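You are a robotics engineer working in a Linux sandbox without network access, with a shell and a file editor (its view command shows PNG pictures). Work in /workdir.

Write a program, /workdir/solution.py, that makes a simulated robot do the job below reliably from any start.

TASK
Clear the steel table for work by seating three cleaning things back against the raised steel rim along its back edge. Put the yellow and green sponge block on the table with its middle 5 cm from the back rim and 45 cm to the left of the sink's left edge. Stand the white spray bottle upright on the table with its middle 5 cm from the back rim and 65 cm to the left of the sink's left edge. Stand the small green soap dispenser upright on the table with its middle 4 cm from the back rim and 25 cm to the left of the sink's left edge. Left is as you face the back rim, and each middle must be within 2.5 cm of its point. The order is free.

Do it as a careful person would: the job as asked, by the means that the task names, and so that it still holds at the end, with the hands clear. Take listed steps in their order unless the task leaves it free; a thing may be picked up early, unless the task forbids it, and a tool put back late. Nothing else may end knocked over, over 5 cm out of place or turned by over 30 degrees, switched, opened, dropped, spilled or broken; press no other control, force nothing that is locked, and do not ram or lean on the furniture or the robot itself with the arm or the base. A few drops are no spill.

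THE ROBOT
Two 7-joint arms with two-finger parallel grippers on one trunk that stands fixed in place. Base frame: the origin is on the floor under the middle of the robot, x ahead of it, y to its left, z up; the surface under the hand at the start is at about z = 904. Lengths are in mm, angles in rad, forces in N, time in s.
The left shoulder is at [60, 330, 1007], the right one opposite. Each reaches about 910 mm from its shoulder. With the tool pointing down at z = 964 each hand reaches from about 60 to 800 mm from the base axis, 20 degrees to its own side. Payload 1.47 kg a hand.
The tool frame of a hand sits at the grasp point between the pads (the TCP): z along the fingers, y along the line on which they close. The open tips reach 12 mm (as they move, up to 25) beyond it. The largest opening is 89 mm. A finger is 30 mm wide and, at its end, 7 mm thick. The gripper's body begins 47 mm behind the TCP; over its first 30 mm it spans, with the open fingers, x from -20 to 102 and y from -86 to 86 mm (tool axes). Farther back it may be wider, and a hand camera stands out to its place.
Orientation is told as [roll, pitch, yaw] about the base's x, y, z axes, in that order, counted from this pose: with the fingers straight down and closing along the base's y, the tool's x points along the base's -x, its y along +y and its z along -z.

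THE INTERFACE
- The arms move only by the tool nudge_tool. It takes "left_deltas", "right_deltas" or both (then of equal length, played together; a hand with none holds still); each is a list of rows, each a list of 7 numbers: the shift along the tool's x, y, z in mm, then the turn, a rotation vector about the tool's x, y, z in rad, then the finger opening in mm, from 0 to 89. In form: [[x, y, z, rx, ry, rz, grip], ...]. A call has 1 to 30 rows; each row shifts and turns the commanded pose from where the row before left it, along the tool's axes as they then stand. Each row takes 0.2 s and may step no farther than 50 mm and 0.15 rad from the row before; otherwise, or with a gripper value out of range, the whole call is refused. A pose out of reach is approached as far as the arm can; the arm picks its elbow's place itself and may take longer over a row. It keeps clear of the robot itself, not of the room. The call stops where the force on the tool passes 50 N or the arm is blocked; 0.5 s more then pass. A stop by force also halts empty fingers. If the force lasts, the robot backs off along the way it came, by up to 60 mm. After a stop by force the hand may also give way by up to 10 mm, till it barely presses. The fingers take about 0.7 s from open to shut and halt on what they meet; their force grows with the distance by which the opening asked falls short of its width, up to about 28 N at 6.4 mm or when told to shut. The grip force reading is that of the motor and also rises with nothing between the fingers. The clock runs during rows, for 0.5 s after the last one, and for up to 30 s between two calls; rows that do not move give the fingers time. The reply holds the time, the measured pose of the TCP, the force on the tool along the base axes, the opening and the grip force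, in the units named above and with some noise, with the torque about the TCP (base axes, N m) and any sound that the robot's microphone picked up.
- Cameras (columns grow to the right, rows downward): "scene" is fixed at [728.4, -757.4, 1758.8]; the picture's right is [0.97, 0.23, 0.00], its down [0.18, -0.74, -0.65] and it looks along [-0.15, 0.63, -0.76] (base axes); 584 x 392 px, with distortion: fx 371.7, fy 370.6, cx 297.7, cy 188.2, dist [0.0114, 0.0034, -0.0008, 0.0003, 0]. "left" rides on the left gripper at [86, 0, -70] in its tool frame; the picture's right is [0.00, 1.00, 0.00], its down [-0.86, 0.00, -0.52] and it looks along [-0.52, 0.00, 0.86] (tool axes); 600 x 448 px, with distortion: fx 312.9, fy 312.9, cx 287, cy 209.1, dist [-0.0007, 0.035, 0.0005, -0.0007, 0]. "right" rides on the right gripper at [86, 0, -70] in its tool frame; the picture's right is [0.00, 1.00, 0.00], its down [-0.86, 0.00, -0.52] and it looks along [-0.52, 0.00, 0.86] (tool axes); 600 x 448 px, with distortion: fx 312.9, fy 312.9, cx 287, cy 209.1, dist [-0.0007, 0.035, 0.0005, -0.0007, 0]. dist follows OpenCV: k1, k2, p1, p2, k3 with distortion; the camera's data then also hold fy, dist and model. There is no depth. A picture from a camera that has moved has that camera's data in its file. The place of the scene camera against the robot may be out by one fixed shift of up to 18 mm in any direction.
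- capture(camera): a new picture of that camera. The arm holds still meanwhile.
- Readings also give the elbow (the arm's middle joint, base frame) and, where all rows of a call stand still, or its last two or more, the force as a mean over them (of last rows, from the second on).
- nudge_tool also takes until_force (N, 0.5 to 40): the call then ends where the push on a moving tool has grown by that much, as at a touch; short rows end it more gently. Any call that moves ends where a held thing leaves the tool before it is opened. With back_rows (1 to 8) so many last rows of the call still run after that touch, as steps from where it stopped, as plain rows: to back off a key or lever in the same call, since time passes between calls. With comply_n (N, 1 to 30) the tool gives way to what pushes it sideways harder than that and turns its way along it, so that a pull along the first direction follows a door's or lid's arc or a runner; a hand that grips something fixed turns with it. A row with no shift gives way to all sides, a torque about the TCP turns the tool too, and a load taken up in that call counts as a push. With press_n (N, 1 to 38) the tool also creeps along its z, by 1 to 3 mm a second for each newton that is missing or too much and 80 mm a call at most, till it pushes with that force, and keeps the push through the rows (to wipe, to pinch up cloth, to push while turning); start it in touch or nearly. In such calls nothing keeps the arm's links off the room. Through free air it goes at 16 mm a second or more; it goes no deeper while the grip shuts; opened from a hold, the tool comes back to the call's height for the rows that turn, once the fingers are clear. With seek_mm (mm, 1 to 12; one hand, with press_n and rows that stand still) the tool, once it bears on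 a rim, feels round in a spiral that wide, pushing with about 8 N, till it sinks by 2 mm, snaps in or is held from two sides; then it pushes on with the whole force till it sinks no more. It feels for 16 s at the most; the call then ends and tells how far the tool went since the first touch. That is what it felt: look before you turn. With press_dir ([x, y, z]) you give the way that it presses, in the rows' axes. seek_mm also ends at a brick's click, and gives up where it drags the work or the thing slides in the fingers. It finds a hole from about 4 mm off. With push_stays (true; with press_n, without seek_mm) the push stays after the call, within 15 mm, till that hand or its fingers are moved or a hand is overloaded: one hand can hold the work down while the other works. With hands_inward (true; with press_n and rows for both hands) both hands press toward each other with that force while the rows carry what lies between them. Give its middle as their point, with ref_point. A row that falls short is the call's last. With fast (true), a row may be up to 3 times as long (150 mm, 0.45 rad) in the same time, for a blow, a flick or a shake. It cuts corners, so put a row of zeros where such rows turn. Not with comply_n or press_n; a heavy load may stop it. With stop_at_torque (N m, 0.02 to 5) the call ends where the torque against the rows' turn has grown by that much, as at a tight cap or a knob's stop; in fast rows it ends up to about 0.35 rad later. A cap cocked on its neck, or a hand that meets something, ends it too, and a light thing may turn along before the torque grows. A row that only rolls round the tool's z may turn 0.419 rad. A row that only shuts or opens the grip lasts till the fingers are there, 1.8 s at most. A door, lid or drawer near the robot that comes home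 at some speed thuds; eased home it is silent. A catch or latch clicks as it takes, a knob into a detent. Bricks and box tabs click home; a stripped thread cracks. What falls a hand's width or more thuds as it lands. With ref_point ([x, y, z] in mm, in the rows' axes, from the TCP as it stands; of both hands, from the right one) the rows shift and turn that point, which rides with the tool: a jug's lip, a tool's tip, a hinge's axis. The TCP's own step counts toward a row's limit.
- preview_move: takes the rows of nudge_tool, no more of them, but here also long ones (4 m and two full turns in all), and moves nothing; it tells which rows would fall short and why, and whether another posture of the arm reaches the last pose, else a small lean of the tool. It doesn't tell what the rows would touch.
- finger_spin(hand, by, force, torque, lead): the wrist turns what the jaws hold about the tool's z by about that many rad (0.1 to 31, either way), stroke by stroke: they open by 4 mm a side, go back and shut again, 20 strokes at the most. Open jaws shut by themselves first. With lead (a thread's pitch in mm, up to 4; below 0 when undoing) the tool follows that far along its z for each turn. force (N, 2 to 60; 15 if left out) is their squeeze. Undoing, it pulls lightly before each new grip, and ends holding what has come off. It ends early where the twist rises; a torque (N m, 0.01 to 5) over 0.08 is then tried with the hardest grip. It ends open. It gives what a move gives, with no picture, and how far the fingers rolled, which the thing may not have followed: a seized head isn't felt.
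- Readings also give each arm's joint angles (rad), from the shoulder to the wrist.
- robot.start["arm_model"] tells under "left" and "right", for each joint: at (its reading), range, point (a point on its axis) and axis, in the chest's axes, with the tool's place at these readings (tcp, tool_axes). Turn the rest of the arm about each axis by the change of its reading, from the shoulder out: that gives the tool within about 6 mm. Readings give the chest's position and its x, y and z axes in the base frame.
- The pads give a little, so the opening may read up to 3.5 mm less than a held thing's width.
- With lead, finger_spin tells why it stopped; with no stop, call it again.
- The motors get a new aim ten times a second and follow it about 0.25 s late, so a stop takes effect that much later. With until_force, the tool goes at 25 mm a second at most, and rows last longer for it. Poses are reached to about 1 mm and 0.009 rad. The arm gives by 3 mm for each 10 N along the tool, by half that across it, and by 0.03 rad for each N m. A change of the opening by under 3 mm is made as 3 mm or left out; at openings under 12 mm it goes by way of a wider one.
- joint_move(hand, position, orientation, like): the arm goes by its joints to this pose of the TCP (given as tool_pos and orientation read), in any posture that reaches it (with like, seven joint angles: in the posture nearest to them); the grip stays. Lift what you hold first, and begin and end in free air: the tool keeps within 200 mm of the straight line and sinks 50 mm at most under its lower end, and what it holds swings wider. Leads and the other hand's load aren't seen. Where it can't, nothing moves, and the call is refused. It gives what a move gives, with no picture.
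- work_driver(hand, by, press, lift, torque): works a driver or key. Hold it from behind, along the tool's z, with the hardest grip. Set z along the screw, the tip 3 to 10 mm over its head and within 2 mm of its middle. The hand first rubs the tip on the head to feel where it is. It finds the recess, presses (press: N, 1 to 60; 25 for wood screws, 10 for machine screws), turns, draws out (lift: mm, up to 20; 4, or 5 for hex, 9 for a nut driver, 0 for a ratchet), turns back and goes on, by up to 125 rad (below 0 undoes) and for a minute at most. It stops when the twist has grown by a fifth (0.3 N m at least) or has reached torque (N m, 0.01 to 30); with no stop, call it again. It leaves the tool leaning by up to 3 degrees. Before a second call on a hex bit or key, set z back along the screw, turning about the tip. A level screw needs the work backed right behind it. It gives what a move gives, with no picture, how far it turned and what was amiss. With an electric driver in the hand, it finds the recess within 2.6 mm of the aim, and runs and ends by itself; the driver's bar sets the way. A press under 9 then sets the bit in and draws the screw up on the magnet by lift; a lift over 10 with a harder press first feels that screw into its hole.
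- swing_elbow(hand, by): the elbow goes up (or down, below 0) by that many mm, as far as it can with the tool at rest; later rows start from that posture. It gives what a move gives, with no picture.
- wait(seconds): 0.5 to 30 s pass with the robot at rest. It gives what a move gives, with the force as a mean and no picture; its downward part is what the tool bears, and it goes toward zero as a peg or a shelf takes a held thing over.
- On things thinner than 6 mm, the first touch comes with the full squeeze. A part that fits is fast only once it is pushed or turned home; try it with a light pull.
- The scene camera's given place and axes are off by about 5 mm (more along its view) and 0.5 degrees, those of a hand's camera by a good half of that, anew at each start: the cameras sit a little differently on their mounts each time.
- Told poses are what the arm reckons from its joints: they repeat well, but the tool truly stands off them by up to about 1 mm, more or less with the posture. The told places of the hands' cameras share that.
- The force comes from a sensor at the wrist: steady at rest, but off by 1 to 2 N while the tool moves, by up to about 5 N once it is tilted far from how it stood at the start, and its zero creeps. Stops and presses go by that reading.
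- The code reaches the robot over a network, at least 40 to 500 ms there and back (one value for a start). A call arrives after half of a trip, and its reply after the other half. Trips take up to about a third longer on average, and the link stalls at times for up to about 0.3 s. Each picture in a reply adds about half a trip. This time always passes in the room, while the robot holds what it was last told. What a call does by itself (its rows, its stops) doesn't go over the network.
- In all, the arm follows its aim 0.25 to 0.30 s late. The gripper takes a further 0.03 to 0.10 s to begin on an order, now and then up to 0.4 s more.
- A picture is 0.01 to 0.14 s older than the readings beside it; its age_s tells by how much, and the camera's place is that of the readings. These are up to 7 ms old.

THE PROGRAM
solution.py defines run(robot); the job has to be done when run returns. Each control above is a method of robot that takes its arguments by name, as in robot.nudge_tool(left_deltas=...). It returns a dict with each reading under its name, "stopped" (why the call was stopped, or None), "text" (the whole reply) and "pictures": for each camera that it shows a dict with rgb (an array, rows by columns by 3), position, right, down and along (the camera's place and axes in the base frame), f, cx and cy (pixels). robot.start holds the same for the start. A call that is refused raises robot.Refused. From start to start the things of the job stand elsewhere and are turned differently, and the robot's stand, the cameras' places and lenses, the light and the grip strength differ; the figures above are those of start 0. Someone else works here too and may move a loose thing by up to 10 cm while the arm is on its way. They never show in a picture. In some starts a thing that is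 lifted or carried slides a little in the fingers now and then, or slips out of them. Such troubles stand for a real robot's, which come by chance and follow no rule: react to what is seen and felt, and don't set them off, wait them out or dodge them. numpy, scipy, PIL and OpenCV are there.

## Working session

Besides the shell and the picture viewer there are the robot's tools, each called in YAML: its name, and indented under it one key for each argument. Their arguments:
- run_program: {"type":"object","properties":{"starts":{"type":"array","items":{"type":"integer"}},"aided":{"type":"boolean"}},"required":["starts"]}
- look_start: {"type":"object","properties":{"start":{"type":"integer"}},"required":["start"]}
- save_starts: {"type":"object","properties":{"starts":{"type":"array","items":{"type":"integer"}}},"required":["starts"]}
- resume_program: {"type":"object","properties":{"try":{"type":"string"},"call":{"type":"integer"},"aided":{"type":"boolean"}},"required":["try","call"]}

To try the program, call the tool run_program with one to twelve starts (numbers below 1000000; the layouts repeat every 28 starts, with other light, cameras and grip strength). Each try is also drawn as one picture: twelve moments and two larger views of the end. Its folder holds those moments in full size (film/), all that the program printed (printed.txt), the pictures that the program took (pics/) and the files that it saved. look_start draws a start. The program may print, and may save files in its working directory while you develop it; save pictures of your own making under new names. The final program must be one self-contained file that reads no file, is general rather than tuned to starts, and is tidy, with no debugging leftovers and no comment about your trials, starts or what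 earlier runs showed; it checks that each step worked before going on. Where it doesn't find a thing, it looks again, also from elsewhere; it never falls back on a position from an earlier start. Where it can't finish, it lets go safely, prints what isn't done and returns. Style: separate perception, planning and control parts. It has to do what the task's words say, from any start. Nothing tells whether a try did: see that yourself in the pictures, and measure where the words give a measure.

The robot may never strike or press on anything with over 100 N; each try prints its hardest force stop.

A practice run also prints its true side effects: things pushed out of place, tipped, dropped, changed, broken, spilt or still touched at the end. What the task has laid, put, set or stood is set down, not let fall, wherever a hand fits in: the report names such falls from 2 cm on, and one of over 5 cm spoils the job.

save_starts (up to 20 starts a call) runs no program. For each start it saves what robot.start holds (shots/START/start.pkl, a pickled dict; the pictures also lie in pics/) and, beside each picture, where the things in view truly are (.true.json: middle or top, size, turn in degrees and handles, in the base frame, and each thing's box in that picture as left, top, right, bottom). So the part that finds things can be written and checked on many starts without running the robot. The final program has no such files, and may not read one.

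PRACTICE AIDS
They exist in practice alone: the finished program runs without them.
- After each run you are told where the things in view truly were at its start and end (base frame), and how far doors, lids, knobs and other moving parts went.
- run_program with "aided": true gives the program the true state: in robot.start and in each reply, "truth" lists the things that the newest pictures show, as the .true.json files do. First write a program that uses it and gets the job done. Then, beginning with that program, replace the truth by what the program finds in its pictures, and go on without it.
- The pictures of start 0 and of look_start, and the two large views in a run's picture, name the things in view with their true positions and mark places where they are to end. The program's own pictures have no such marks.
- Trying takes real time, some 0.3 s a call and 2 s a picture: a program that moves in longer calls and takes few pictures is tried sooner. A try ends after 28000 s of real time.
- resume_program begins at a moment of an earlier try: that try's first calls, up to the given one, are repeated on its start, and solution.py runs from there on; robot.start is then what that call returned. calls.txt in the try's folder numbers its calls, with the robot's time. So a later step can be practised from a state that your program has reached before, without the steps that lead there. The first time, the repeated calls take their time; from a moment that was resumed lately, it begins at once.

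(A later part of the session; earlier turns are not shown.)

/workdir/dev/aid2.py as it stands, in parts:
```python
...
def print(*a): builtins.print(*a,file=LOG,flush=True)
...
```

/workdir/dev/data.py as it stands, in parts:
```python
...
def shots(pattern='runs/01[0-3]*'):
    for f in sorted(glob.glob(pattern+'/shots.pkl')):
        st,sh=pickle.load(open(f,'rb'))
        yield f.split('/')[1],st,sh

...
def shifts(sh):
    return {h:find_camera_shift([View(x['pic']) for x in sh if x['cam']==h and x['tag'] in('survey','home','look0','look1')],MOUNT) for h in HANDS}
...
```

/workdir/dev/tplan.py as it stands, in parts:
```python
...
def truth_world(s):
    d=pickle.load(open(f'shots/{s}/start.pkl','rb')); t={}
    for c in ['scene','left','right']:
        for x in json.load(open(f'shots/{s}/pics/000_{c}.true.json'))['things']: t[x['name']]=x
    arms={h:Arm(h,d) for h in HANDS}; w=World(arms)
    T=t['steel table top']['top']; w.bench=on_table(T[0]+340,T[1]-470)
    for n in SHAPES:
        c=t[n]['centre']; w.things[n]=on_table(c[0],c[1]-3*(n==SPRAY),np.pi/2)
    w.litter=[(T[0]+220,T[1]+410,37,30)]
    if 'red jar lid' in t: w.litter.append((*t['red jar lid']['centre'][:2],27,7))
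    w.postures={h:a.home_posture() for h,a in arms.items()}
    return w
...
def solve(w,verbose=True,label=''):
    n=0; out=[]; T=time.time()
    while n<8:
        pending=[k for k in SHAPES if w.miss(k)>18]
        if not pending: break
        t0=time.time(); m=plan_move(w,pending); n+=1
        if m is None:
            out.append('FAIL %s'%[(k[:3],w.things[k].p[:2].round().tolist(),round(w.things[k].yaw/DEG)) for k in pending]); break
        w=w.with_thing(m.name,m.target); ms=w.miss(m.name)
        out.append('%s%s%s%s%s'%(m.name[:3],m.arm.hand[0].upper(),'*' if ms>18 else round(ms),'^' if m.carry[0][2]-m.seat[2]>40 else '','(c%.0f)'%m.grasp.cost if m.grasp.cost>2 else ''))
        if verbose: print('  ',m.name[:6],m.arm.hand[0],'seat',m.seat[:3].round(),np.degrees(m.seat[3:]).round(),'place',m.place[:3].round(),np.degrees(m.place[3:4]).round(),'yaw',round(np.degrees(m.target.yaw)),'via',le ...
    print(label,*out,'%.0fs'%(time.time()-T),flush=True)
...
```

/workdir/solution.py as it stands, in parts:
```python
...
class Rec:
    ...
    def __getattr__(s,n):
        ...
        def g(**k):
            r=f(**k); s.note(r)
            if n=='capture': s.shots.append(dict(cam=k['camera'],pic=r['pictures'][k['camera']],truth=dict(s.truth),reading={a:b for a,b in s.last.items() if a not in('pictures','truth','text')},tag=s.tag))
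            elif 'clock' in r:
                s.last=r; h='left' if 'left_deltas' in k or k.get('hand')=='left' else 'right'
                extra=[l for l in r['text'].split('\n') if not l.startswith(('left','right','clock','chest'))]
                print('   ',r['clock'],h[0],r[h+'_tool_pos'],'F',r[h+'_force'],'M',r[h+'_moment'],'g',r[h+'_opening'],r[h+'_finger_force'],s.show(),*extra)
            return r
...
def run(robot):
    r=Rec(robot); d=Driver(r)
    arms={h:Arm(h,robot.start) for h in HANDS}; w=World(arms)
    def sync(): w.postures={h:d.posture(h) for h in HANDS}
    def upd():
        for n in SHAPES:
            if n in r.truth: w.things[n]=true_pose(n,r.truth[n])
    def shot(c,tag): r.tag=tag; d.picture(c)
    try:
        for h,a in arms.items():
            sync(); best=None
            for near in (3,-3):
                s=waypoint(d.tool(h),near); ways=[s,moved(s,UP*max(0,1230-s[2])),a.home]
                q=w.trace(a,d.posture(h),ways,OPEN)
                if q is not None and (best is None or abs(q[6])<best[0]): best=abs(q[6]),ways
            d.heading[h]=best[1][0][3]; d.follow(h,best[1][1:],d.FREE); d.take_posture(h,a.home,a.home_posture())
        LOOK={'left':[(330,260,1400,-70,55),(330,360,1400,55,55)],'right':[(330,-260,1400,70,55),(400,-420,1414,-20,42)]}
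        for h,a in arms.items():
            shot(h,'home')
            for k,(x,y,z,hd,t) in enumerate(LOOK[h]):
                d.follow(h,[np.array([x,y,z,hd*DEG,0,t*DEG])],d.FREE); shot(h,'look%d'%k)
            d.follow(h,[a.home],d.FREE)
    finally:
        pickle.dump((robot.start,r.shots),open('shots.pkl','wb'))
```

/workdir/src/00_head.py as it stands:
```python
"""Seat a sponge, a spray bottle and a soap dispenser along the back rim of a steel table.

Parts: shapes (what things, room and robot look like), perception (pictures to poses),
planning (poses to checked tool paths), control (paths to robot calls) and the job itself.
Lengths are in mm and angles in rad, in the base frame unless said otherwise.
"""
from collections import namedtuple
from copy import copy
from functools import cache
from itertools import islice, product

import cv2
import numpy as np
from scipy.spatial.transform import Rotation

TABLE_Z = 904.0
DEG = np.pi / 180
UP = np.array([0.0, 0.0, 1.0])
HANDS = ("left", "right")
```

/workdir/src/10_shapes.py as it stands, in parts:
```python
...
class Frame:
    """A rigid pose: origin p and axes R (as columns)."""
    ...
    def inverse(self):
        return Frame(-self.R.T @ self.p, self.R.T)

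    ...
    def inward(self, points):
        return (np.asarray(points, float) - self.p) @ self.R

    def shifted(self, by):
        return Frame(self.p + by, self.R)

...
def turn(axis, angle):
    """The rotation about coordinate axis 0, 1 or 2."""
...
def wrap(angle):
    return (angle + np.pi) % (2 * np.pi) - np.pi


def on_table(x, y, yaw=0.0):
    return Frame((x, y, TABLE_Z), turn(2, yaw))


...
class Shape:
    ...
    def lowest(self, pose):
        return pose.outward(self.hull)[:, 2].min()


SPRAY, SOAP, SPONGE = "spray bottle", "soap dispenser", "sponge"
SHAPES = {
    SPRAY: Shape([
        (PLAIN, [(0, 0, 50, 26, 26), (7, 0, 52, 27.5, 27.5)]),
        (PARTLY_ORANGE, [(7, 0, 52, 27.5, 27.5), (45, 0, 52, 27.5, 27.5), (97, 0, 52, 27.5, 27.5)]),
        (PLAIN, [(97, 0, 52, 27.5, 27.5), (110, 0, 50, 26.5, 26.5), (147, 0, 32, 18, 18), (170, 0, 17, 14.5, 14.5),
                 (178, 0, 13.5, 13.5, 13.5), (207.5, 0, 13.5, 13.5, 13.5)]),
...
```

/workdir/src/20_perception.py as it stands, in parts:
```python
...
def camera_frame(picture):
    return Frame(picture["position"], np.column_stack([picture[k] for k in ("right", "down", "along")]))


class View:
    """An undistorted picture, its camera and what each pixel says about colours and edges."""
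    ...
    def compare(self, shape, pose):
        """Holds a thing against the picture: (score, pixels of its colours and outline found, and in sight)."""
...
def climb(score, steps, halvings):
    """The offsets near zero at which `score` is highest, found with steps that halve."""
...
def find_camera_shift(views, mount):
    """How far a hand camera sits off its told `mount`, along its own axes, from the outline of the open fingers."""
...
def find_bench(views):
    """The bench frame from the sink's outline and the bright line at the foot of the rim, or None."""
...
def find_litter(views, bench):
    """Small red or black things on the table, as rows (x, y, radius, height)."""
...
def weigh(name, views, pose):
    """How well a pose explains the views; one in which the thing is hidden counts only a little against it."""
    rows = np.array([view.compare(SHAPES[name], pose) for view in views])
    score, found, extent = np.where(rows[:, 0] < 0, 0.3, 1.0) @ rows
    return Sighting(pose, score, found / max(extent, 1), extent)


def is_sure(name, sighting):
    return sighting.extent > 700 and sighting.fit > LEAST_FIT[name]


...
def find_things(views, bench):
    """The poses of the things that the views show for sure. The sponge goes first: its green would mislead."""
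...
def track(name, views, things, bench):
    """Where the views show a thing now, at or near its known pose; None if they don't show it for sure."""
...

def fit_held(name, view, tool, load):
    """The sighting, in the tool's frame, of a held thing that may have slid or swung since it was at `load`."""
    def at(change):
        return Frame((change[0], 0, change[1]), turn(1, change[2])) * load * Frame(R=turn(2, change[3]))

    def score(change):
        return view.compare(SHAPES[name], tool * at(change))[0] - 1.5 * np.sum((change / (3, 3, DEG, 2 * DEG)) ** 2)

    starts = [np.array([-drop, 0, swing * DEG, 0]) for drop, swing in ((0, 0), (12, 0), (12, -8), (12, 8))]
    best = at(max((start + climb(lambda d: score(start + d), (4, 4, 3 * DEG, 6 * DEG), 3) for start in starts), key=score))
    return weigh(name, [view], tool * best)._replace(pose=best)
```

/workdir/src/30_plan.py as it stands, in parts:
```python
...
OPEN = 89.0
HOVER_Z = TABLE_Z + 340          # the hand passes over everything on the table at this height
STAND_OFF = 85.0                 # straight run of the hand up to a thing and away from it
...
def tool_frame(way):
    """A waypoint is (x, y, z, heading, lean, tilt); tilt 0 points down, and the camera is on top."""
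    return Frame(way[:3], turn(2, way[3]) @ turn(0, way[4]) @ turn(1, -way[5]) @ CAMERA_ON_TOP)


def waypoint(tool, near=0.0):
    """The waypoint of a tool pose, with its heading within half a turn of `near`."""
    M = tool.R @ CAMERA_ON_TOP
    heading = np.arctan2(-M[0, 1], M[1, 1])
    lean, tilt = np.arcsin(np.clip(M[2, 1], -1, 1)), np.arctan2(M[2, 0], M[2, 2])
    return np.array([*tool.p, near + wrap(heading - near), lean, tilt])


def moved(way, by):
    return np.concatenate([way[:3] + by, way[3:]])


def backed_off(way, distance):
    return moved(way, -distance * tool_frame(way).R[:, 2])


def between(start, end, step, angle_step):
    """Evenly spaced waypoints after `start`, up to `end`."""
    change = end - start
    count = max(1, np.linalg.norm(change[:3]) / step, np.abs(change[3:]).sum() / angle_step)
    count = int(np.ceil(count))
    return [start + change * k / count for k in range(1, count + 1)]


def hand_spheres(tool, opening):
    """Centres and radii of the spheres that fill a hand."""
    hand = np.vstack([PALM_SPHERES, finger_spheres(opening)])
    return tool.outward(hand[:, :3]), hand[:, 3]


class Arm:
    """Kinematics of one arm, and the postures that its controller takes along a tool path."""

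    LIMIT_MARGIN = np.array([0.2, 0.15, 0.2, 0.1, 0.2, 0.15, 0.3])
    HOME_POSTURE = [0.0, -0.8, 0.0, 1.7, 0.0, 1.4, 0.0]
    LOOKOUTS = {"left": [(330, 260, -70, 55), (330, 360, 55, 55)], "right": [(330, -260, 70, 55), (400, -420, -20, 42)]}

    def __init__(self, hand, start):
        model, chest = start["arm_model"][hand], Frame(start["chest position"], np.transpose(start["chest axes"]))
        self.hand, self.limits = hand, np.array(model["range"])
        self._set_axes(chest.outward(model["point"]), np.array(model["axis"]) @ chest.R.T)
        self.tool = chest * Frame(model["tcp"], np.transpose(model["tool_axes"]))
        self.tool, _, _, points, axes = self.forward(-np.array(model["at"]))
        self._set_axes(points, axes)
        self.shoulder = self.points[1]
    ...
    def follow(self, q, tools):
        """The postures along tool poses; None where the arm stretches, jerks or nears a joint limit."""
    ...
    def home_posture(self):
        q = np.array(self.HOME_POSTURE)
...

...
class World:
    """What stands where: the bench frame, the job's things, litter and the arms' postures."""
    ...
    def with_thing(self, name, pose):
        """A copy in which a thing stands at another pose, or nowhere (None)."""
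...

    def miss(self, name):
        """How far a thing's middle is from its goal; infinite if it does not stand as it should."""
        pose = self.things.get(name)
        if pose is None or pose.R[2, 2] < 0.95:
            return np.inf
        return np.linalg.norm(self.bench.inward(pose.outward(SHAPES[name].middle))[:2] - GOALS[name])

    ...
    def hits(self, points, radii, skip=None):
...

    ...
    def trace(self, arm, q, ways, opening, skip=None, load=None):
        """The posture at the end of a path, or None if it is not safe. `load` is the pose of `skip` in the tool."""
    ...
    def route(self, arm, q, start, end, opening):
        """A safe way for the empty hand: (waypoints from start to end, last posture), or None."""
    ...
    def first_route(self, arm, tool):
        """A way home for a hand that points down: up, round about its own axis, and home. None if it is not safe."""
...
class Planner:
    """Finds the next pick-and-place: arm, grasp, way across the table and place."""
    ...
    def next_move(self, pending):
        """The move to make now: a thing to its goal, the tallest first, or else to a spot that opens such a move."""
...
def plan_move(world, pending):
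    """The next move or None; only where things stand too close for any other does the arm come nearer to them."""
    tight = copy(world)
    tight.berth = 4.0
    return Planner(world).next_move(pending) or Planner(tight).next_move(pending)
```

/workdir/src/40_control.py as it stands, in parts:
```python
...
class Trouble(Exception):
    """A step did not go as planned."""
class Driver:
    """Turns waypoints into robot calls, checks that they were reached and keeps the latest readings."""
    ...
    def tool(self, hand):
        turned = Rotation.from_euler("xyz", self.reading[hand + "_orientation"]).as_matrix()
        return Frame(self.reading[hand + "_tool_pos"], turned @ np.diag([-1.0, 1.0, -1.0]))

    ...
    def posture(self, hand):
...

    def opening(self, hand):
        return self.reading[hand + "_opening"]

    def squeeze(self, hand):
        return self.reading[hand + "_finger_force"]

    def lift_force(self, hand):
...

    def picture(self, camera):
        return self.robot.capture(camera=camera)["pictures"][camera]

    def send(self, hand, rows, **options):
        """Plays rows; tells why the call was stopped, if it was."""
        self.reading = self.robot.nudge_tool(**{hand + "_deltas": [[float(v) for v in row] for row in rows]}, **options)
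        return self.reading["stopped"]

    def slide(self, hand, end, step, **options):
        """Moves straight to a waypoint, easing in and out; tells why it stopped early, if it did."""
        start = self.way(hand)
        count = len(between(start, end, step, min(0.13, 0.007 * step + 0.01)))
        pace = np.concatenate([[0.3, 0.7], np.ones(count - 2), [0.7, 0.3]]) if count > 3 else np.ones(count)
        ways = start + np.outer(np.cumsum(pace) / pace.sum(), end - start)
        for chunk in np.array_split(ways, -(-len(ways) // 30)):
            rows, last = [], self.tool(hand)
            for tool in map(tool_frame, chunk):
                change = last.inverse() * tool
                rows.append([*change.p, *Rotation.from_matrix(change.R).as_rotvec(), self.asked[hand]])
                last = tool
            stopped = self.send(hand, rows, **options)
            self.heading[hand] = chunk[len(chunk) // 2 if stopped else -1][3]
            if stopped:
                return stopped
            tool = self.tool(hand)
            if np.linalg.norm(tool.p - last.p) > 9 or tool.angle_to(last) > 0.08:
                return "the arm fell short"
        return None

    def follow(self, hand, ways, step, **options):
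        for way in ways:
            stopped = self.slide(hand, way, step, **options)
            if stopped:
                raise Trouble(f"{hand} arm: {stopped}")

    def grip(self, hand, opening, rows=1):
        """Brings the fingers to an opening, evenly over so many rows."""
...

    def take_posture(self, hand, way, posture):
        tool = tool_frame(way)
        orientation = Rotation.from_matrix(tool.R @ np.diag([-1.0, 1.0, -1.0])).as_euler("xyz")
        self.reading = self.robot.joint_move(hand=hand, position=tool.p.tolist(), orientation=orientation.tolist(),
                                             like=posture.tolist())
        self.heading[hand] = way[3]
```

```bash
cd /workdir && python3 - <<'E'
import re
p='src/20_perception.py'; s=open(p).read()
i=s.index('def fit_held(')
s=s[:i]+'''def slipped(load, slip):
    """The pose in the tool of a thing that was at `load`, after a slip (along x, along z, swing, twist)."""
    return Frame((slip[0], 0, slip[1]), turn(1, slip[2])) * load * Frame(R=turn(2, slip[3]))


def find_slip(name, view, tool, load, last):
    """How a held thing has slipped from `load`, searched for near the `last` slip; None if it is not seen."""
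    def score(change):
        pose = tool * slipped(load, last + change)
        return view.compare(SHAPES[name], pose)[0] - 1.5 * np.sum((change / (3, 3, DEG, 2 * DEG)) ** 2)

    down = -tool.R[2, [0, 2]]
    starts = [np.array([*(drop * down), swing * DEG, 0]) for drop, swing in ((0, 0), (12, 0), (12, -8), (12, 8))]
    slip = last + max((start + climb(lambda d: score(start + d), (4, 4, 3 * DEG, 6 * DEG), 3) for start in starts), key=score)
    return slip if is_sure(name, weigh(name, [view], tool * slipped(load, slip))) else None


class Eyes:
    """The hand cameras, each calibrated against its own fingers."""

    def __init__(self, robot, tools):
        self.robot, self.shifts = robot, dict.fromkeys(HANDS, (0, 0, 0))
        self.mounts = {hand: tools[hand].inverse() * camera_frame(robot.start["pictures"][hand]) for hand in HANDS}

    def view(self, hand, shrink=1):
        return View(self.robot.capture(camera=hand)["pictures"][hand], self.shifts[hand], shrink)

    def calibrate(self, hand):
        self.shifts[hand] = find_camera_shift([View(self.robot.start["pictures"][hand]), self.view(hand)], self.mounts[hand])
'''
open(p,'w').write(s)

p='src/30_plan.py'; s=open(p).read()
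s=s.replace('''    LOOKOUTS = {"left": [(330, 260, -70, 55), (330, 360, 55, 55)], "right": [(330, -260, 70, 55), (400, -420, -20, 42)]}
''','''    LOOKOUTS = {     # (x, y, heading, tilt), the angles in degrees
        "left": [(330, 260, -70, 55), (330, 360, 55, 55), (520, 380, -25, 35), (300, 420, 10, 15)],
        "right": [(330, -260, 70, 55), (400, -420, -20, 42), (520, -200, 25, 35), (300, -200, 20, 15)],
    }
''')
s=s.replace('''    def miss(self, name):''','''    def tight(self):
        """A copy in which the arm may come close to the job's things."""
        other = copy(self)
        other.berth = 4.0
        return other

    def miss(self, name):''')
s=s.replace('''    tight = copy(world)
    tight.berth = 4.0
    return Planner(world).next_move(pending) or Planner(tight).next_move(pending)''','''    return Planner(world).next_move(pending) or Planner(world.tight()).next_move(pending)''')
open(p,'w').write(s)

p='src/40_control.py'; s=open(p).read()
s=s.replace('''    def picture(self, camera):
        return self.robot.capture(camera=camera)["pictures"][camera]

    def send(self, hand, rows, **options):
        """Plays rows; tells why the call was stopped, if it was."""
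        self.reading = self.robot.nudge_tool(**{hand + "_deltas": [[float(v) for v in row] for row in rows]}, **options)
        return self.reading["stopped"]
''','''    def call(self, control, **arguments):
        """Makes a robot call; tells why it was stopped or refused, if it was."""
        try:
            self.reading = control(**arguments)
        except self.robot.Refused as refusal:
            return f"refused: {refusal}"
        return self.reading["stopped"]

    def send(self, hand, rows, **options):
        return self.call(self.robot.nudge_tool, **{hand + "_deltas": np.array(rows, float).tolist()}, **options)
''')
s=s.replace('''        self.reading = self.robot.joint_move(hand=hand, position=tool.p.tolist(), orientation=orientation.tolist(),
                                             like=posture.tolist())
        self.heading[hand] = way[3]
''','''        stopped = self.call(self.robot.joint_move, hand=hand, position=tool.p.tolist(),
                            orientation=orientation.tolist(), like=posture.tolist())
        if stopped:
            raise Trouble(f"{hand} arm: {stopped}")
        self.heading[hand] = way[3]
''')
open(p,'w').write(s)
E
cat > src/50_job.py <<'E'


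# ======================================================================================
# The job
# ======================================================================================

TOLERANCE = 25.0     # what the task allows
AIM = 18.0           # a thing that is measured to be farther off than this is moved again
ATTEMPTS = 16

# The jaws shut to `shut` and then read within `held`; the table's push of `touch` ends the way down;
# at `loose` the jaws are just off the thing.
Handling = namedtuple("Handling", "shut held touch loose")
HANDLING = {SPRAY: Handling(0, (26, 39), 5, 41), SOAP: Handling(0, (26, 37), 3, 39), SPONGE: Handling(44, (42, 52), 3, 72)}


def gap(name, pose, other):
    """The distance and the turn between two poses of a standing thing."""
    ends = 2 if name == SPONGE else 1
    return np.linalg.norm(pose.p - other.p), abs(wrap(ends * (pose.yaw - other.yaw))) / ends


class Job:
    """Looks, plans and moves one thing at a time until all three are seen at their places."""

    def __init__(self, robot):
        self.driver = Driver(robot)
        self.eyes = Eyes(robot, {hand: self.driver.tool(hand) for hand in HANDS})
        self.world = World({hand: Arm(hand, robot.start) for hand in HANDS})

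    def run(self):
        for arm in self.world.arms.values():
            self.unfold(arm)
            self.eyes.calibrate(arm.hand)
        self.survey()
        idle = 0
        for _ in range(ATTEMPTS):
            pending = [name for name in SHAPES if self.world.miss(name) > AIM]
            if not pending or idle > 1:
                break
            move = plan_move(self.now(), [name for name in pending if name in self.world.things])
            idle = 0 if move else idle + 1
            if move:
                self.make(move)
            self.survey()

    def report(self):
        for name in SHAPES:
            if name not in self.world.things:
                print(f"Not done: the {name} was not found standing on the table.")
            elif self.world.miss(name) > TOLERANCE:
                print(f"Not done: the {name} is {self.world.miss(name):.0f} mm from its place.")

    def now(self):
        """The world with the arms as they stand."""
        self.world.postures = {hand: self.driver.posture(hand) for hand in HANDS}
        return self.world

    # ---- the empty hand

    def unfold(self, arm):
        """Brings an arm from its start to its home."""
        driver, hand = self.driver, arm.hand
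        ways = self.now().first_route(arm, driver.tool(hand))
        if ways:
            driver.heading[hand] = ways[0][3]
        self.go_home(arm, ways)

    def withdraw(self, arm):
        """Brings an arm home from wherever it is."""
        driver, hand, world = self.driver, arm.hand, self.now()
        trip = (arm, driver.posture(hand), driver.way(hand), arm.home, driver.asked[hand])
        found = world.route(*trip) or world.tight().route(*trip)
        self.go_home(arm, found and found[0])

    def go_home(self, arm, ways):
        """Follows a way home; without one, or if it is blocked, the hand feels its way up first."""
        driver, hand = self.driver, arm.hand
        if not ways or any(driver.slide(hand, way, driver.FREE) for way in ways[1:]):
            here = driver.way(hand)
            driver.slide(hand, moved(here, max(HOVER_Z + 60 - here[2], 10) * UP), driver.NEAR, until_force=8)
        if driver.asked[hand] != OPEN:
            driver.grip(hand, OPEN)
        driver.take_posture(hand, arm.home, arm.home_posture())

    # ---- looking

    def views_from(self, arm, lookout):
        """The view from a lookout, if the arm can go there safely."""
        driver, hand = self.driver, arm.hand
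        if self.now().trace(arm, driver.posture(hand), [arm.home, lookout], OPEN) is None:
            return []
        driver.slide(hand, lookout, driver.FREE)
        view = self.eyes.view(hand)
        self.go_home(arm, [lookout, arm.home])
        return [view]

    def survey(self):
        """Looks from more and more places until the known poses are borne out or all things are found anew."""
        arms, views = self.world.arms.values(), [self.eyes.view(hand) for hand in HANDS]
        for count, lookouts in enumerate(zip(*(arm.lookouts for arm in arms)), 1):
            if self.bears_out(views):
                return
            for arm, lookout in zip(arms, lookouts):
                views += self.views_from(arm, lookout)
            if count > 1 and self.take_stock(views):
                return

    def bears_out(self, views):
        world = self.world
        return len(world.things) == len(SHAPES) and all(
            self.agrees(name, track(name, views, world.things, world.bench)) for name in SHAPES)

    def agrees(self, name, pose):
        known = self.world.things.get(name)
        return pose is not None and known is not None and np.all(np.less(gap(name, pose, known), (7, 10 * DEG)))

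    def take_stock(self, views):
        """Finds the bench and what stands on it; tells whether all three things are there."""
        world = self.world
        world.bench = world.bench or find_bench(views)
        if world.bench is not None:
            world.things, world.litter = find_things(views, world.bench), find_litter(views, world.bench)
        return len(world.things) == len(SHAPES)

    def watch(self, view, names):
        """The poses at which a view shows things; it is trouble if one of them has been moved."""
        world = self.world
        poses = {name: track(name, [view], world.things, world.bench) for name in names}
        for name, pose in poses.items():
            if pose is not None and gap(name, pose, world.things[name])[0] > 25:
                world.things[name] = pose
                raise Trouble(f"the {name} has been moved")
        return poses

    # ---- one move

    def make(self, move):
        """Tries a move; whatever comes of it, the arm ends at home with nothing in its hand."""
        try:
            move = self.approach(move)
            self.pick_and_place(move)
        except Trouble as trouble:
            print(f"Starting over with the {move.name}: {trouble}.")
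        self.withdraw(move.arm)

    def approach(self, move):
        """Brings the open hand in front of the thing, looking on the way; gives the move aimed anew from there."""
        driver, hand, name = self.driver, move.arm.hand, move.name
        driver.asked[hand] = move.grasp.opening
        for start, end in zip(move.reach, move.reach[1:]):
            for way in between(start, end, 100 if end[2] < HOVER_Z else np.inf, np.inf):
                driver.follow(hand, [way], driver.FREE)
                seen = self.watch(self.eyes.view(hand), self.world.things)[name]
        if seen is None:
            raise Trouble("it is not where it was")
        known, self.world.things[name] = self.world.things[name], seen
        if np.any(np.greater(gap(name, seen, known), (12, 14 * DEG))):
            raise Trouble("it does not stand as was thought")
        return move._replace(seat=moved(move.seat, seen.p - known.p),
                             carry=[moved(move.carry[0], seen.p - known.p), *move.carry[1:]])

    def pick_and_place(self, move):
        driver, hand, name = self.driver, move.arm.hand, move.name
        try:
            for back in (40, 0):
                driver.follow(hand, [backed_off(move.seat, back)], driver.NEAR, until_force=10)
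                self.watch(self.eyes.view(hand, 2), [name])
            driver.grip(hand, HANDLING[name].shut, 3)
            self.carry(move)
        finally:
            self.let_go(move)

    def holds(self, move):
        low, high = HANDLING[move.name].held
        return low < self.driver.opening(move.arm.hand) < high and self.driver.squeeze(move.arm.hand) > 2.5

    def carry(self, move):
        """Takes the gripped thing to its place in short legs, making up for slips; in trouble it is set down early."""
        driver, hand, name, world = self.driver, move.arm.hand, move.name, self.world
        if not self.holds(move):
            raise Trouble("the fingers missed it")
        hold = Hold(name, move.grasp.load)
        hold.update(self.eyes.view(hand, 2), driver.tool(hand))
        legs = [way for start, end in zip(move.carry, move.carry[1:]) for way in between(start, end, 80, 0.7)]
        place = move.place
        try:
            for way in [move.carry[0], *legs]:
                edge = way is move.carry[0] or way is legs[-1]
                stopped = driver.slide(hand, hold.made_good(way), driver.NEAR if edge else driver.CARRY)
                if stopped or not self.holds(move):
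                    raise Trouble(stopped or "it slipped out of the fingers")
                view = self.eyes.view(hand, 2)
                hold.update(view, driver.tool(hand))
                world.things[name] = hold.pose(driver.tool(hand))
                if hold.is_poor():
                    raise Trouble("it has slid too far in the fingers")
                self.watch(view, [other for other in world.things if other != name])
        except Trouble:
            here = driver.way(hand)
            place = np.array([*here[:2], place[2], here[3], *place[4:]])
            raise
        finally:
            pose = tool_frame(place) * move.grasp.load
            world.things[name] = on_table(*pose.p[:2], pose.yaw)
            if self.holds(move):
                self.set_down(move, hold, place)

    def set_down(self, move, hold, place):
        """Lowers the held thing until the table bears it, and eases the jaws off it."""
        driver, hand, handling = self.driver, move.arm.hand, HANDLING[move.name]
        above = hold.made_good(moved(place, (move.carry[-1][2] - move.place[2]) * UP))
        driver.slide(hand, above, driver.NEAR)
        weight, end = driver.lift_force(hand), np.array([*above[:2], place[2] - 10, *above[3:]])
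        for _ in range(4):
            stopped = driver.slide(hand, end, driver.CREEP, until_force=handling.touch)
            if not stopped or driver.lift_force(hand) - weight > 0.5 * handling.touch:
                break
        driver.grip(hand, handling.loose, 3)
        driver.slide(hand, place, 2 * driver.CREEP)
        driver.grip(hand, move.grasp.release, 2)

    def let_go(self, move):
        """Backs the hand off the thing, with the jaws open, and sees where the thing stands."""
        driver, hand, name, world = self.driver, move.arm.hand, move.name, self.world
        if driver.asked[hand] < move.grasp.release:
            roomy = not world.hits(*hand_spheres(driver.tool(hand), OPEN), name)
            driver.grip(hand, OPEN if roomy else move.grasp.release, 3)
        depth = driver.tool(hand).inward(move.seat[:3])[2]
        driver.slide(hand, backed_off(driver.way(hand), STAND_OFF), driver.NEAR)
        world.things[name] = track(name, [self.eyes.view(hand, 2)], world.things, world.bench) or world.things[name]


def run(robot):
    job = Job(robot)
    try:
        job.run()
    except Trouble as trouble:
        print(f"Giving up: {trouble}.")
    job.report()
E
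```

```text
(no output)
```

```bash
cd /workdir && python3 - <<'E'
p='src/50_job.py'; s=open(p).read()
i=s.index('    # ---- one move'); j=s.index('def run(robot):')
s=s[:i]+'''    # ---- one move

    def make(self, move):
        """Tries a move; whatever comes of it, the arm ends at home with nothing in its hand."""
        try:
            move = self.approach(move)
            self.take(move)
            self.carry(move)
        except Trouble as trouble:
            print(f"Starting over with the {move.name}: {trouble}.")
        self.withdraw(move.arm)

    def approach(self, move):
        """Brings the open hand in front of the thing, looking on the way; gives the move aimed anew from there."""
        driver, hand, name = self.driver, move.arm.hand, move.name
        driver.asked[hand] = move.grasp.opening
        for start, end in zip(move.reach, move.reach[1:]):
            for way in between(start, end, 100 if end[2] < HOVER_Z else np.inf, np.inf):
                driver.follow(hand, way, driver.FREE)
                seen = self.watch(self.eyes.view(hand), self.world.things)[name]
        if seen is None:
            raise Trouble("it is not where it was")
        known, self.world.things[name] = self.world.things[name], seen
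        if np.any(np.greater(gap(name, seen, known), (12, 14 * DEG))):
            raise Trouble("it does not stand as was thought")
        return move._replace(seat=moved(move.seat, seen.p - known.p),
                             carry=[moved(move.carry[0], seen.p - known.p), *move.carry[1:]])

    def take(self, move):
        """Closes in on the thing and grips it; in trouble the hand backs out again."""
        driver, hand = self.driver, move.arm.hand
        try:
            for back in (40, 0):
                driver.follow(hand, backed_off(move.seat, back), driver.NEAR, until_force=10)
                self.watch(self.eyes.view(hand, 2), [move.name])
            driver.grip(hand, HANDLING[move.name].shut, 3)
            if not self.holds(move):
                raise Trouble("the fingers missed it")
        except Trouble:
            driver.grip(hand, move.grasp.opening, 3)
            driver.slide(hand, backed_off(move.seat, STAND_OFF), driver.NEAR)
            raise

    def holds(self, move):
        low, high = HANDLING[move.name].held
        return low < self.driver.opening(move.arm.hand) < high and self.driver.squeeze(move.arm.hand) > 2.5

    def carry(self, move):
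        """Takes the gripped thing to its place in short legs, making up for slips; in trouble it is set down early."""
        driver, hand, name, world = self.driver, move.arm.hand, move.name, self.world
        hold, place = Hold(name, move.grasp.load, self.eyes.view(hand, 2), driver.tool(hand)), move.place
        legs = [way for start, end in zip(move.carry, move.carry[1:]) for way in between(start, end, 80, 0.7)]
        paces = [driver.NEAR] + [driver.CARRY] * (len(legs) - 1) + [driver.NEAR]
        try:
            for way, pace in zip([move.carry[0], *legs], paces):
                driver.follow(hand, hold.made_good(way), pace)
                if not self.holds(move):
                    raise Trouble("it slipped out of the fingers")
                view = self.eyes.view(hand, 2)
                hold.update(view, driver.tool(hand))
                if hold.is_poor():
                    raise Trouble("it has slid too far in the fingers")
                world.things[name] = hold.pose(driver.tool(hand))
                self.watch(view, [other for other in world.things if other != name])
        except Trouble:
            here = driver.way(hand)
            place = np.array([*here[:2], place[2], here[3], *place[4:]])
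            raise
        finally:
            self.let_go(move, hold, place)

    def let_go(self, move, hold, place):
        """Sets the thing down if it is still held, backs the hand off and sees where the thing stands."""
        driver, hand, name, world = self.driver, move.arm.hand, move.name, self.world
        pose, opening = tool_frame(place) * move.grasp.load, move.grasp.release
        world.things[name] = on_table(*pose.p[:2], pose.yaw)
        if self.holds(move):
            self.set_down(move, hold, place)
        elif not world.hits(*hand_spheres(driver.tool(hand), OPEN), name):
            opening = OPEN
        driver.grip(hand, opening, 3)
        driver.slide(hand, backed_off(driver.way(hand), STAND_OFF), driver.NEAR)
        world.things[name] = track(name, [self.eyes.view(hand)], world.things, world.bench) or world.things[name]

    def set_down(self, move, hold, place):
        """Lowers the held thing until the table bears it, and eases the jaws off it."""
        driver, hand, handling = self.driver, move.arm.hand, HANDLING[move.name]
        above = hold.made_good(moved(place, (move.carry[-1][2] - move.place[2]) * UP))
        driver.slide(hand, above, driver.NEAR)
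        weight, end = driver.lift_force(hand), np.array([*above[:2], place[2] - 10, *above[3:]])
        for _ in range(4):
            stopped = driver.slide(hand, end, driver.CREEP, until_force=handling.touch)
            if not stopped or driver.lift_force(hand) - weight > 0.5 * handling.touch:
                break
        driver.grip(hand, handling.loose, 3)
        driver.slide(hand, place, 2 * driver.CREEP)


'''+s[j:]
open(p,'w').write(s)

p='src/40_control.py'; s=open(p).read()
s=s.replace('''    def follow(self, hand, ways, step, **options):
        for way in ways:
            stopped = self.slide(hand, way, step, **options)
            if stopped:
                raise Trouble(f"{hand} arm: {stopped}")
''','''    def follow(self, hand, way, step, **options):
        """A slide that has to get there."""
        stopped = self.slide(hand, way, step, **options)
        if stopped:
            raise Trouble(f"{hand} arm: {stopped}")
''')
s=s.replace('''        start = self.way(hand)
        count =''','''        start = self.way(hand)
        if np.linalg.norm(end[:3] - start[:3]) < 2 and np.abs(end[3:] - start[3:]).max() < 0.02:
            return None
        count =''')
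open(p,'w').write(s)

p='src/30_plan.py'; s=open(p).read()
s+='''

class Hold:
    """How a carried thing lies in the fingers, against how it lay at first, and what makes up for that."""

    def __init__(self, name, load, view, tool):
        self.name, self.load, self.last = name, load, np.zeros(4)
        self.update(view, tool)
        self.first = self.last

    def update(self, view, tool):
        slip = find_slip(self.name, view, tool, self.load, self.last)
        self.last = self.last if slip is None else slip

    @property
    def slip(self):
        return (self.last - self.first) * (1, 1, 1, 0)

    @property
    def swing(self):
        """How far a bottle leans; the sponge lies down flat by itself."""
        return 0.0 if self.name == SPONGE else abs(self.slip[2])

    def is_poor(self):
        return np.hypot(*self.slip[:2]) > 18 or self.swing > 12 * DEG

    def pose(self, tool):
        return tool * slipped(self.load, self.slip)

    def made_good(self, way):
        """The waypoint at which the thing hangs upright and as high as was planned for `way`."""
        planned, shape = tool_frame(way) * self.load, SHAPES[self.name]
        if self.swing > 6 * DEG:
            return waypoint(planned * self.pose(Frame()).inverse(), way[3])
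        return moved(way, max(shape.lowest(planned) - shape.lowest(self.pose(tool_frame(way))), 0) * UP)
'''
open(p,'w').write(s)
E
cat > dev/rec.py <<'E'


import pickle,time,builtins
LOG=open('log.txt','w')
def log(*a): builtins.print(*a,file=LOG,flush=True)
def print(*a): builtins.print(*a); log('PRINT',*a)
np.set_printoptions(precision=1,suppress=True,linewidth=200)
def true_pose(n,t):
    c=np.array(t['centre'],float)
    if n==SPONGE:
        k=np.array(t['corners']); e=max([k[1]-k[0],k[2]-k[1]],key=np.linalg.norm); yaw=np.arctan2(e[1],e[0])
    else: yaw=np.radians(t['yaw']+180)
    f=on_table(c[0],c[1],yaw); return f.shifted(-(f.R@SHAPES[n].middle)*(1,1,0))
class Rec:
    def __init__(s,robot): s.r=robot; s.start=robot.start; s.Refused=robot.Refused; s.truth={}; s.note(robot.start); s.shots=[]; s.last=robot.start
    def note(s,r):
        for t in r.get('truth',[]):
            o=s.truth.get(t['name'])
            if o and t['name']!=s.watch and 'centre' in t and np.linalg.norm(np.subtract(t['centre'],o['centre']))>3: log('TRUTH CHANGE',t['name'],o['centre'],t['centre'],o.get('yaw'),t.get('yaw'),t.get('tilt'))
            s.truth[t['name']]=t
    def __getattr__(s,n):
        f=getattr(s.r,n)
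        def g(**k):
            try: r=f(**k)
            except s.Refused as e: log('REFUSED',n,e); raise
            s.note(r)
            if n=='capture': s.shots.append(dict(cam=k['camera'],pic=r['pictures'][k['camera']],truth=dict(s.truth),reading={a:b for a,b in s.last.items() if a not in('pictures','truth','text')},tag=s.tag,watch=s.watch)); log('      shot',len(s.shots)-1,k['camera'],s.tag)
            elif 'clock' in r:
                s.last=r; h='left' if 'left_deltas' in k or k.get('hand')=='left' else 'right'
                extra=[l[:90] for l in r['text'].split('\n') if not l.startswith(('left','right','clock','chest'))]
                log('   ',r['clock'],h[0],r[h+'_tool_pos'],'F',r[h+'_force'],'g',r[h+'_opening'],r[h+'_finger_force'],s.show(),*extra)
            return r
        return g
    tag=''; watch=None
    def show(s):
        t=s.truth.get(s.watch)
        return '' if t is None else (t['centre'],t.get('yaw'),t.get('tilt'))
REC=None
def tagged(cls,name):
    f=getattr(cls,name)
    def g(self,*a):
        old=REC.tag; REC.tag=name
        if name=='make':
            m=a[0]; REC.watch=m.name; log('MOVE',m.name,m.arm.hand,'seat',m.seat[:3],np.degrees(m.seat[3:]),'place',m.place[:3],np.degrees(m.place[3:]),'miss %.0f'%self.world.with_thing(m.name,m.target).miss(m.name))
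        t0=time.process_time()
        try: return f(self,*a)
        finally:
            REC.tag=old
            if name=='make': REC.watch=None
            if name in('survey','let_go'): log(name.upper(),'cpu %.0f'%(time.process_time()-t0),state(self.world))
    setattr(cls,name,g)
def err(n,p):
    if p is None: return 'None'
    if n not in REC.truth: return '%s'%p.p[:2]
    P=true_pose(n,REC.truth[n]); k=1+(n==SPONGE); return '%s %.0f'%((p.p-P.p)[:2],wrap((p.yaw-P.yaw)*k)/k/DEG)
def state(w):
    T=REC.truth.get('steel table top'); out=''
    if w.bench is not None: out+='bench %s %.1f'%(w.bench.p[:2]-(np.add(T['top'][:2],(340,-470)) if T else 0),w.bench.yaw/DEG)
    for n in SHAPES: out+=' | %s %s miss %.0f'%(n[:3],err(n,w.things.get(n)),w.miss(n))
    return out+' litter %s'%np.array(w.litter).round().tolist()
for _n in ('survey','make','approach','take','carry','let_go','withdraw','unfold'): tagged(Job,_n)
_track=track
def track(name,views,things,bench):
    p=_track(name,views,things,bench)
    if p is not None or name==REC.watch or REC.tag=='survey': log('        track',name[:3],err(name,p))
    return p
_find_slip=find_slip
def find_slip(name,view,tool,load,last):
    s=_find_slip(name,view,tool,load,last); t=REC.truth.get(name)
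    log('        slip',None if s is None else s/(1,1,DEG,DEG),'true rel',t and tool.inward(t['centre']),t and t.get('tilt')); return s
_run=run
def run(robot):
    global REC
    REC=Rec(robot)
    try: _run(REC)
    finally: pickle.dump((robot.start,REC.shots),open('shots.pkl','wb'))
E
cat > dev/build.sh <<'E'
#!/bin/sh
cd /workdir; cat src/00_head.py src/10_shapes.py src/20_perception.py src/30_plan.py src/40_control.py src/50_job.py $1 > solution.py; python3 -m pyflakes solution.py 2>/dev/null; python3 -c "import ast;ast.parse(open('solution.py').read())"; wc -l solution.py
E
chmod +x dev/build.sh; dev/build.sh dev/rec.py; df -h /workdir | tail -1; du -sh runs
```

```text
1484 solution.py
/dev/vda        252G  2.5G   79G   4% /
1.1G	runs
```

run_program:
  starts: [0,25]
  aided: true

```text
start 0: the program ran to its end; ended at 315 s after 191 calls; force stops 0; side effects: none; picture: runs/015_start0/film.png
truly, at the start (base frame, mm): sponge middle [615.0, -109.0, 920.0]; steel table top top [540.0, -20.0, 904.0], turned -90.0 degrees; spray bottle middle [506.0, 177.0, 1039.0], turned -90.0 degrees; soap dispenser middle [461.0, -301.0, 972.0], turned -90.0 degrees; soap dispenser pump middle [461.0, -291.0, 1062.0], slid to -0.0 (shut 0.0, open 13.0)
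truly, at the end (base frame, mm): sponge middle [827.0, -38.0, 920.0]; steel table top top [540.0, -20.0, 904.0], turned -90.0 degrees; spray bottle middle [832.0, 161.0, 1039.0], turned -110.0 degrees; soap dispenser middle [841.0, -239.0, 972.0], turned -112.0 degrees
truly, parts that move: soap dispenser pump slides from 0 (shut) to 13 (open) mm: -0 at the start, -0 to -0 on the way, -0 at the end; spray bottle trigger turns from 0 (shut) to 20 (open) degrees: -0 at the start, -0 to -0 on the way, -0 at the end; tap spout turns from 0 (shut) to 140 (open) degrees: 0 at the start, 0 to 0 on the way, 0 at the end
Starting over with the sponge: the soap dispenser has been moved.
Starting over with the sponge: the spray bottle has been moved.

start 25: the program ran to its end; ended at 227 s after 148 calls; force stops 0; side effects: none; picture: runs/015_start25/film.png
truly, at the start (base frame, mm): sponge middle [598.0, -69.0, 920.0]; steel table top top [540.0, 80.0, 904.0], turned -90.0 degrees; spray bottle middle [677.0, 110.0, 1039.0], turned -90.0 degrees; soap dispenser middle [322.0, -75.0, 972.0], turned -90.0 degrees; soap dispenser pump middle [322.0, -65.0, 1062.0], slid to -0.0 (shut 0.0, open 13.0); spray bottle trigger middle [677.0, 147.0, 1129.0], turned to -0.0 degrees (shut 0.0, open 20.0); red jar lid middle [448.0, 349.0, 907.0], turned -90.0 degrees
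truly, at the end (base frame, mm): sponge middle [824.0, 60.0, 920.0]; steel table top top [540.0, 80.0, 904.0], turned -90.0 degrees; spray bottle middle [828.0, 258.0, 1039.0], turned -89.0 degrees; soap dispenser middle [838.0, -140.0, 972.0], turned -91.0 degrees
truly, parts that move: soap dispenser pump slides from 0 (shut) to 13 (open) mm: -0 at the start, -0 to -0 on the way, -0 at the end; spray bottle trigger turns from 0 (shut) to 20 (open) degrees: -0 at the start, -0 to -0 on the way, -0 at the end; tap spout turns from 0 (shut) to 140 (open) degrees: 0 at the start, 0 to 0 on the way, 0 at the end; tap lever turns from 0 (shut) to 42 (open) degrees: 0 at the start, 0 to 0 on the way, 0 at the end; tap temperature knob turns from 0 (shut) to 90 (open) degrees: -0 at the start, -0 to -0 on the way, -0 at the end
```

```bash
cd /workdir && grep -v "shot\|^    [0-9]" runs/015_start0/log.txt | cut -c1-220 | head -190
```

```text
SURVEY cpu 6 bench [1.6 2.2] 0.0 | spr [0.8 1.5] 0 miss 325 | soa [1.  2.7] 2 miss 384 | spo [0.2 2.1] 0 miss 227 litter [[640.0, 303.0, 28.0, 8.0], [757.0, 388.0, 35.0, 30.0]]
MOVE spray bottle left seat [ 499.8  166.7 1100.9] [50.  0. 80.] place [ 821.   153.5 1100.9] [30.  0. 80.] miss 0
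        track spr [-0.2  3. ] 1
        track spr [-0.6  1.8] 0
        track spr [-0.3  3.2] 0
        track spr [-0.2  2.3] 0
        track spr [0.2 2.8] 0
        track spr [0.7 2.4] 0
        slip [0.  1.  0.8 0. ] true rel [-59.3  -1.3  24.2] 0
TRUTH CHANGE spray bottle trigger [506.0, 214.0, 1129.0] [506.0, 216.0, 1156.0] None None None
        slip [-0.8  2.1  1.2  0. ] true rel [-58.9  -1.4  24.1] 1
TRUTH CHANGE spray bottle trigger [506.0, 216.0, 1156.0] [579.0, 211.0, 1158.0] None None None
        slip [-0.8  2.1  1.2  0. ] true rel [-59.1  -1.1  23.6] 0
TRUTH CHANGE spray bottle trigger [579.0, 211.0, 1158.0] [652.0, 206.0, 1158.0] None None None
        slip [-0.8  2.1  0.5  1.5] true rel [-59.4  -1.6  24.7] 1
TRUTH CHANGE spray bottle trigger [652.0, 206.0, 1158.0] [726.0, 202.0, 1158.0] None None None
        slip [-0.8  2.1  1.2  1.5] true rel [-59.5  -1.1  23.6] 0
TRUTH CHANGE spray bottle trigger [726.0, 202.0, 1158.0] [799.0, 196.0, 1158.0] None None None
        slip [-0.8  2.1  1.2  1.5] true rel [-58.2  -2.3  24.1] 0
TRUTH CHANGE spray bottle trigger [799.0, 197.0, 1158.0] [843.0, 197.0, 1159.0] None None None
        slip [-0.8  2.1  1.2  1.5] true rel [-59.3  -0.7  23.6] 0
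TRUTH CHANGE spray bottle trigger [843.0, 197.0, 1159.0] [843.0, 196.0, 1138.0] None None None
TRUTH CHANGE spray bottle trigger [843.0, 196.0, 1138.0] [844.0, 196.0, 1129.0] None None None
        track spr [0.7 1.9] 0
LET_GO cpu 0 bench [1.6 2.2] 0.0 | spr [0.7 1.9] 0 miss 1 | soa [1.  2.7] 2 miss 384 | spo [0.2 2.1] 0 miss 227 litter [[640.0, 303.0, 28.0, 8.0], [757.0, 388.0, 35.0, 30.0]]
        track spr [0.1 2. ] 0
        track soa [1.1 1.5] 1
        track spo [0.2 2.1] 0
SURVEY cpu 0 bench [1.6 2.2] 0.0 | spr [0.7 1.9] 0 miss 1 | soa [1.  2.7] 2 miss 384 | spo [0.2 2.1] 0 miss 227 litter [[640.0, 303.0, 28.0, 8.0], [757.0, 388.0, 35.0, 30.0]]
MOVE soap dispenser right seat [ 458.7 -308.1 1034.8] [71.5  0.  70. ] place [ 834.9 -245.7 1034.8] [50.  0. 70.] miss 0
        track spo [-0.2  3.8] 0
        track soa [-0.6  2. ] -1
        track spr [ 3.2 13.9] -2
        track spo [-0.2  3.8] 1
        track soa [-0.6  2. ] -1
        track spo [-1.6  4. ] 2
        track soa [-0.8  1.4] -2
        track soa [-0.8  1.4] -2
        track soa [-0.6  2. ] -1
        slip [-4.3  4.1  0.5  0. ] true rel [-55.1  -0.   29.8] 0
TRUTH CHANGE soap dispenser pump [460.0, -291.0, 1062.0] [460.0, -290.0, 1088.0] None None None
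        slip [-4.3  4.1  0.5  0. ] true rel [-55.5  -0.2  30.4] 0
        track spo [-0.1  3.9] 2
TRUTH CHANGE soap dispenser pump [460.0, -290.0, 1088.0] [528.0, -278.0, 1088.0] None None None
        slip [-5.3  4.1  0.5 -1.5] true rel [-55.1   0.9  30.2] 0
        track spo [1.3 3. ] 0
TRUTH CHANGE soap dispenser pump [528.0, -278.0, 1088.0] [596.0, -266.0, 1090.0] None None None
        slip [-5.6  4.2  0.2 -1.5] true rel [-54.8   0.4  30.3] 0
        track spo [-2.3  2.6] 0
TRUTH CHANGE soap dispenser pump [596.0, -266.0, 1090.0] [665.0, -254.0, 1090.0] None None None
        slip [-5.8  4.3  0.   0. ] true rel [-55.6   0.6  29.9] 0
        track spo [-0.4  2. ] 0
TRUTH CHANGE soap dispenser pump [665.0, -254.0, 1090.0] [732.0, -242.0, 1090.0] None None None
        slip [-4.8  4.3 -0.8 -1.5] true rel [-55.4   1.   30.3] 0
        track spo [0.7 1. ] 0
TRUTH CHANGE soap dispenser pump [732.0, -242.0, 1090.0] [800.0, -230.0, 1090.0] None None None
        slip [-3.8  3.3  0.8 -1.5] true rel [-54.9   1.7  29.9] 0
        track spo [ 2.7 -0.7] -4
TRUTH CHANGE soap dispenser pump [800.0, -230.0, 1091.0] [845.0, -230.0, 1088.0] None None None
        slip [-4.8  3.3  0.8  0. ] true rel [-55.8   0.4  30.2] 0
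TRUTH CHANGE soap dispenser pump [845.0, -230.0, 1088.0] [846.0, -230.0, 1070.0] None None None
TRUTH CHANGE soap dispenser pump [846.0, -230.0, 1070.0] [845.0, -230.0, 1062.0] None None None
        track soa [0.5 2.1] -2
LET_GO cpu 0 bench [1.6 2.2] 0.0 | spr [0.7 1.9] 0 miss 1 | soa [0.5 2.1] -2 miss 1 | spo [0.2 2.1] 0 miss 227 litter [[640.0, 303.0, 28.0, 8.0], [757.0, 388.0, 35.0, 30.0]]
        track spr [0.1 2. ] -1
        track soa [-0.2  4. ] -3
        track spo [-0.1  2.7] 0
SURVEY cpu 0 bench [1.6 2.2] 0.0 | spr [0.7 1.9] 0 miss 1 | soa [0.5 2.1] -2 miss 1 | spo [0.2 2.1] 0 miss 227 litter [[640.0, 303.0, 28.0, 8.0], [757.0, 388.0, 35.0, 30.0]]
MOVE sponge right seat [ 615.2 -112.8  934.2] [90.  0. 48.] place [820.6 -37.8 934.2] [ 0.  0. 48.] miss 5
        track spo [-0.4  2.8] 1
        track soa [-1.9  2.8] -2
        track spr [1.7 5.7] -1
        track spo [-0.6 -0.4] -1
        track soa [0.5 2.1] 5
        track spo [-1.8  0.3] 0
        track soa [-51.2  21.2] -74
PRINT Starting over with the sponge: the soap dispenser has been moved.
        track spr [-0.5  2.2] 0
        track soa [0.4 4.2] -5
        track spr [0.5 3.2] -2
        track soa [0.4 4.2] -6
SURVEY cpu 7 bench [1.6 2.2] 0.0 | spr [1.1 3.3] -1 miss 3 | soa [0.3 2.9] -2 miss 2 | spo [0.2 2.5] 0 miss 227 litter [[640.0, 303.0, 28.0, 8.0], [757.0, 389.0, 34.0, 30.0]]
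MOVE sponge right seat [ 615.2 -112.4  934.2] [90.  0. 48.] place [820.6 -37.8 934.2] [ 0.  0. 48.] miss 5
        track spo [-0.5  2. ] 0
        track spr [0.8 9.5] -5
        track spo [0.1 1.9] 1
        track soa [0.3 2.9] -0
        track spr [ -2.8 -22.6] 32
PRINT Starting over with the sponge: the spray bottle has been moved.
        track spr [-0.4  2.6] 1
        track spr [1.  2.8] 1
SURVEY cpu 8 bench [1.6 2.2] 0.0 | spr [1.  2.8] 0 miss 2 | soa [-0.4  3.7] -4 miss 3 | spo [0.2 1.7] 0 miss 227 litter [[640.0, 303.0, 28.0, 8.0], [757.0, 389.0, 34.0, 30.0]]
MOVE sponge right seat [ 615.2 -113.3  934.2] [90.  0. 48.] place [820.6 -37.8 934.2] [ 0.  0. 48.] miss 5
        track spo [0.3 3.5] 0
        track spr [2.6 8.5] -0
        track spo [-1.   2.4] 2
        track soa [-1.3  2.6] -4
        track spo [-1.1  0.5] 2
        track soa [-21.9   5.8] -19
        track spo [-2.4 -0.7] 0
        track spo [-1.  1.] 0
        track spo [-1.1  2.4] 0
        slip [5.  3.  0.8 3. ] true rel [-5.2 -0.5 17.9] None
        slip [2.2 5.1 0.  3. ] true rel [-8.  -0.5 20. ] None
        slip [ 2.2  5.1 -0.8  3. ] true rel [-7.8  0.6 19.9] None
        slip [ 3.2  4.1 -1.5  3. ] true rel [-7.   0.5 20.7] None
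        slip [ 1.2  5.1 -1.8  3. ] true rel [-7.8 -0.6 20.4] None
        slip [ 2.2  5.1 -2.5  3. ] true rel [-6.8  0.3 20.7] None
        track spo [-1.1 -0.4] 0
LET_GO cpu 0 bench [1.6 2.2] 0.0 | spr [1.  2.8] 0 miss 2 | soa [-0.4  3.7] -4 miss 3 | spo [-1.1 -0.4] 0 miss 6 litter [[640.0, 303.0, 28.0, 8.0], [757.0, 389.0, 34.0, 30.0]]
        track spr [-0.4  2.6] 0
        track soa [0.6 4.5] -4
        track spo [2.5 3.1] 0
SURVEY cpu 0 bench [1.6 2.2] 0.0 | spr [1.  2.8] 0 miss 2 | soa [-0.4  3.7] -4 miss 3 | spo [-1.1 -0.4] 0 miss 6 litter [[640.0, 303.0, 28.0, 8.0], [757.0, 389.0, 34.0, 30.0]]
```

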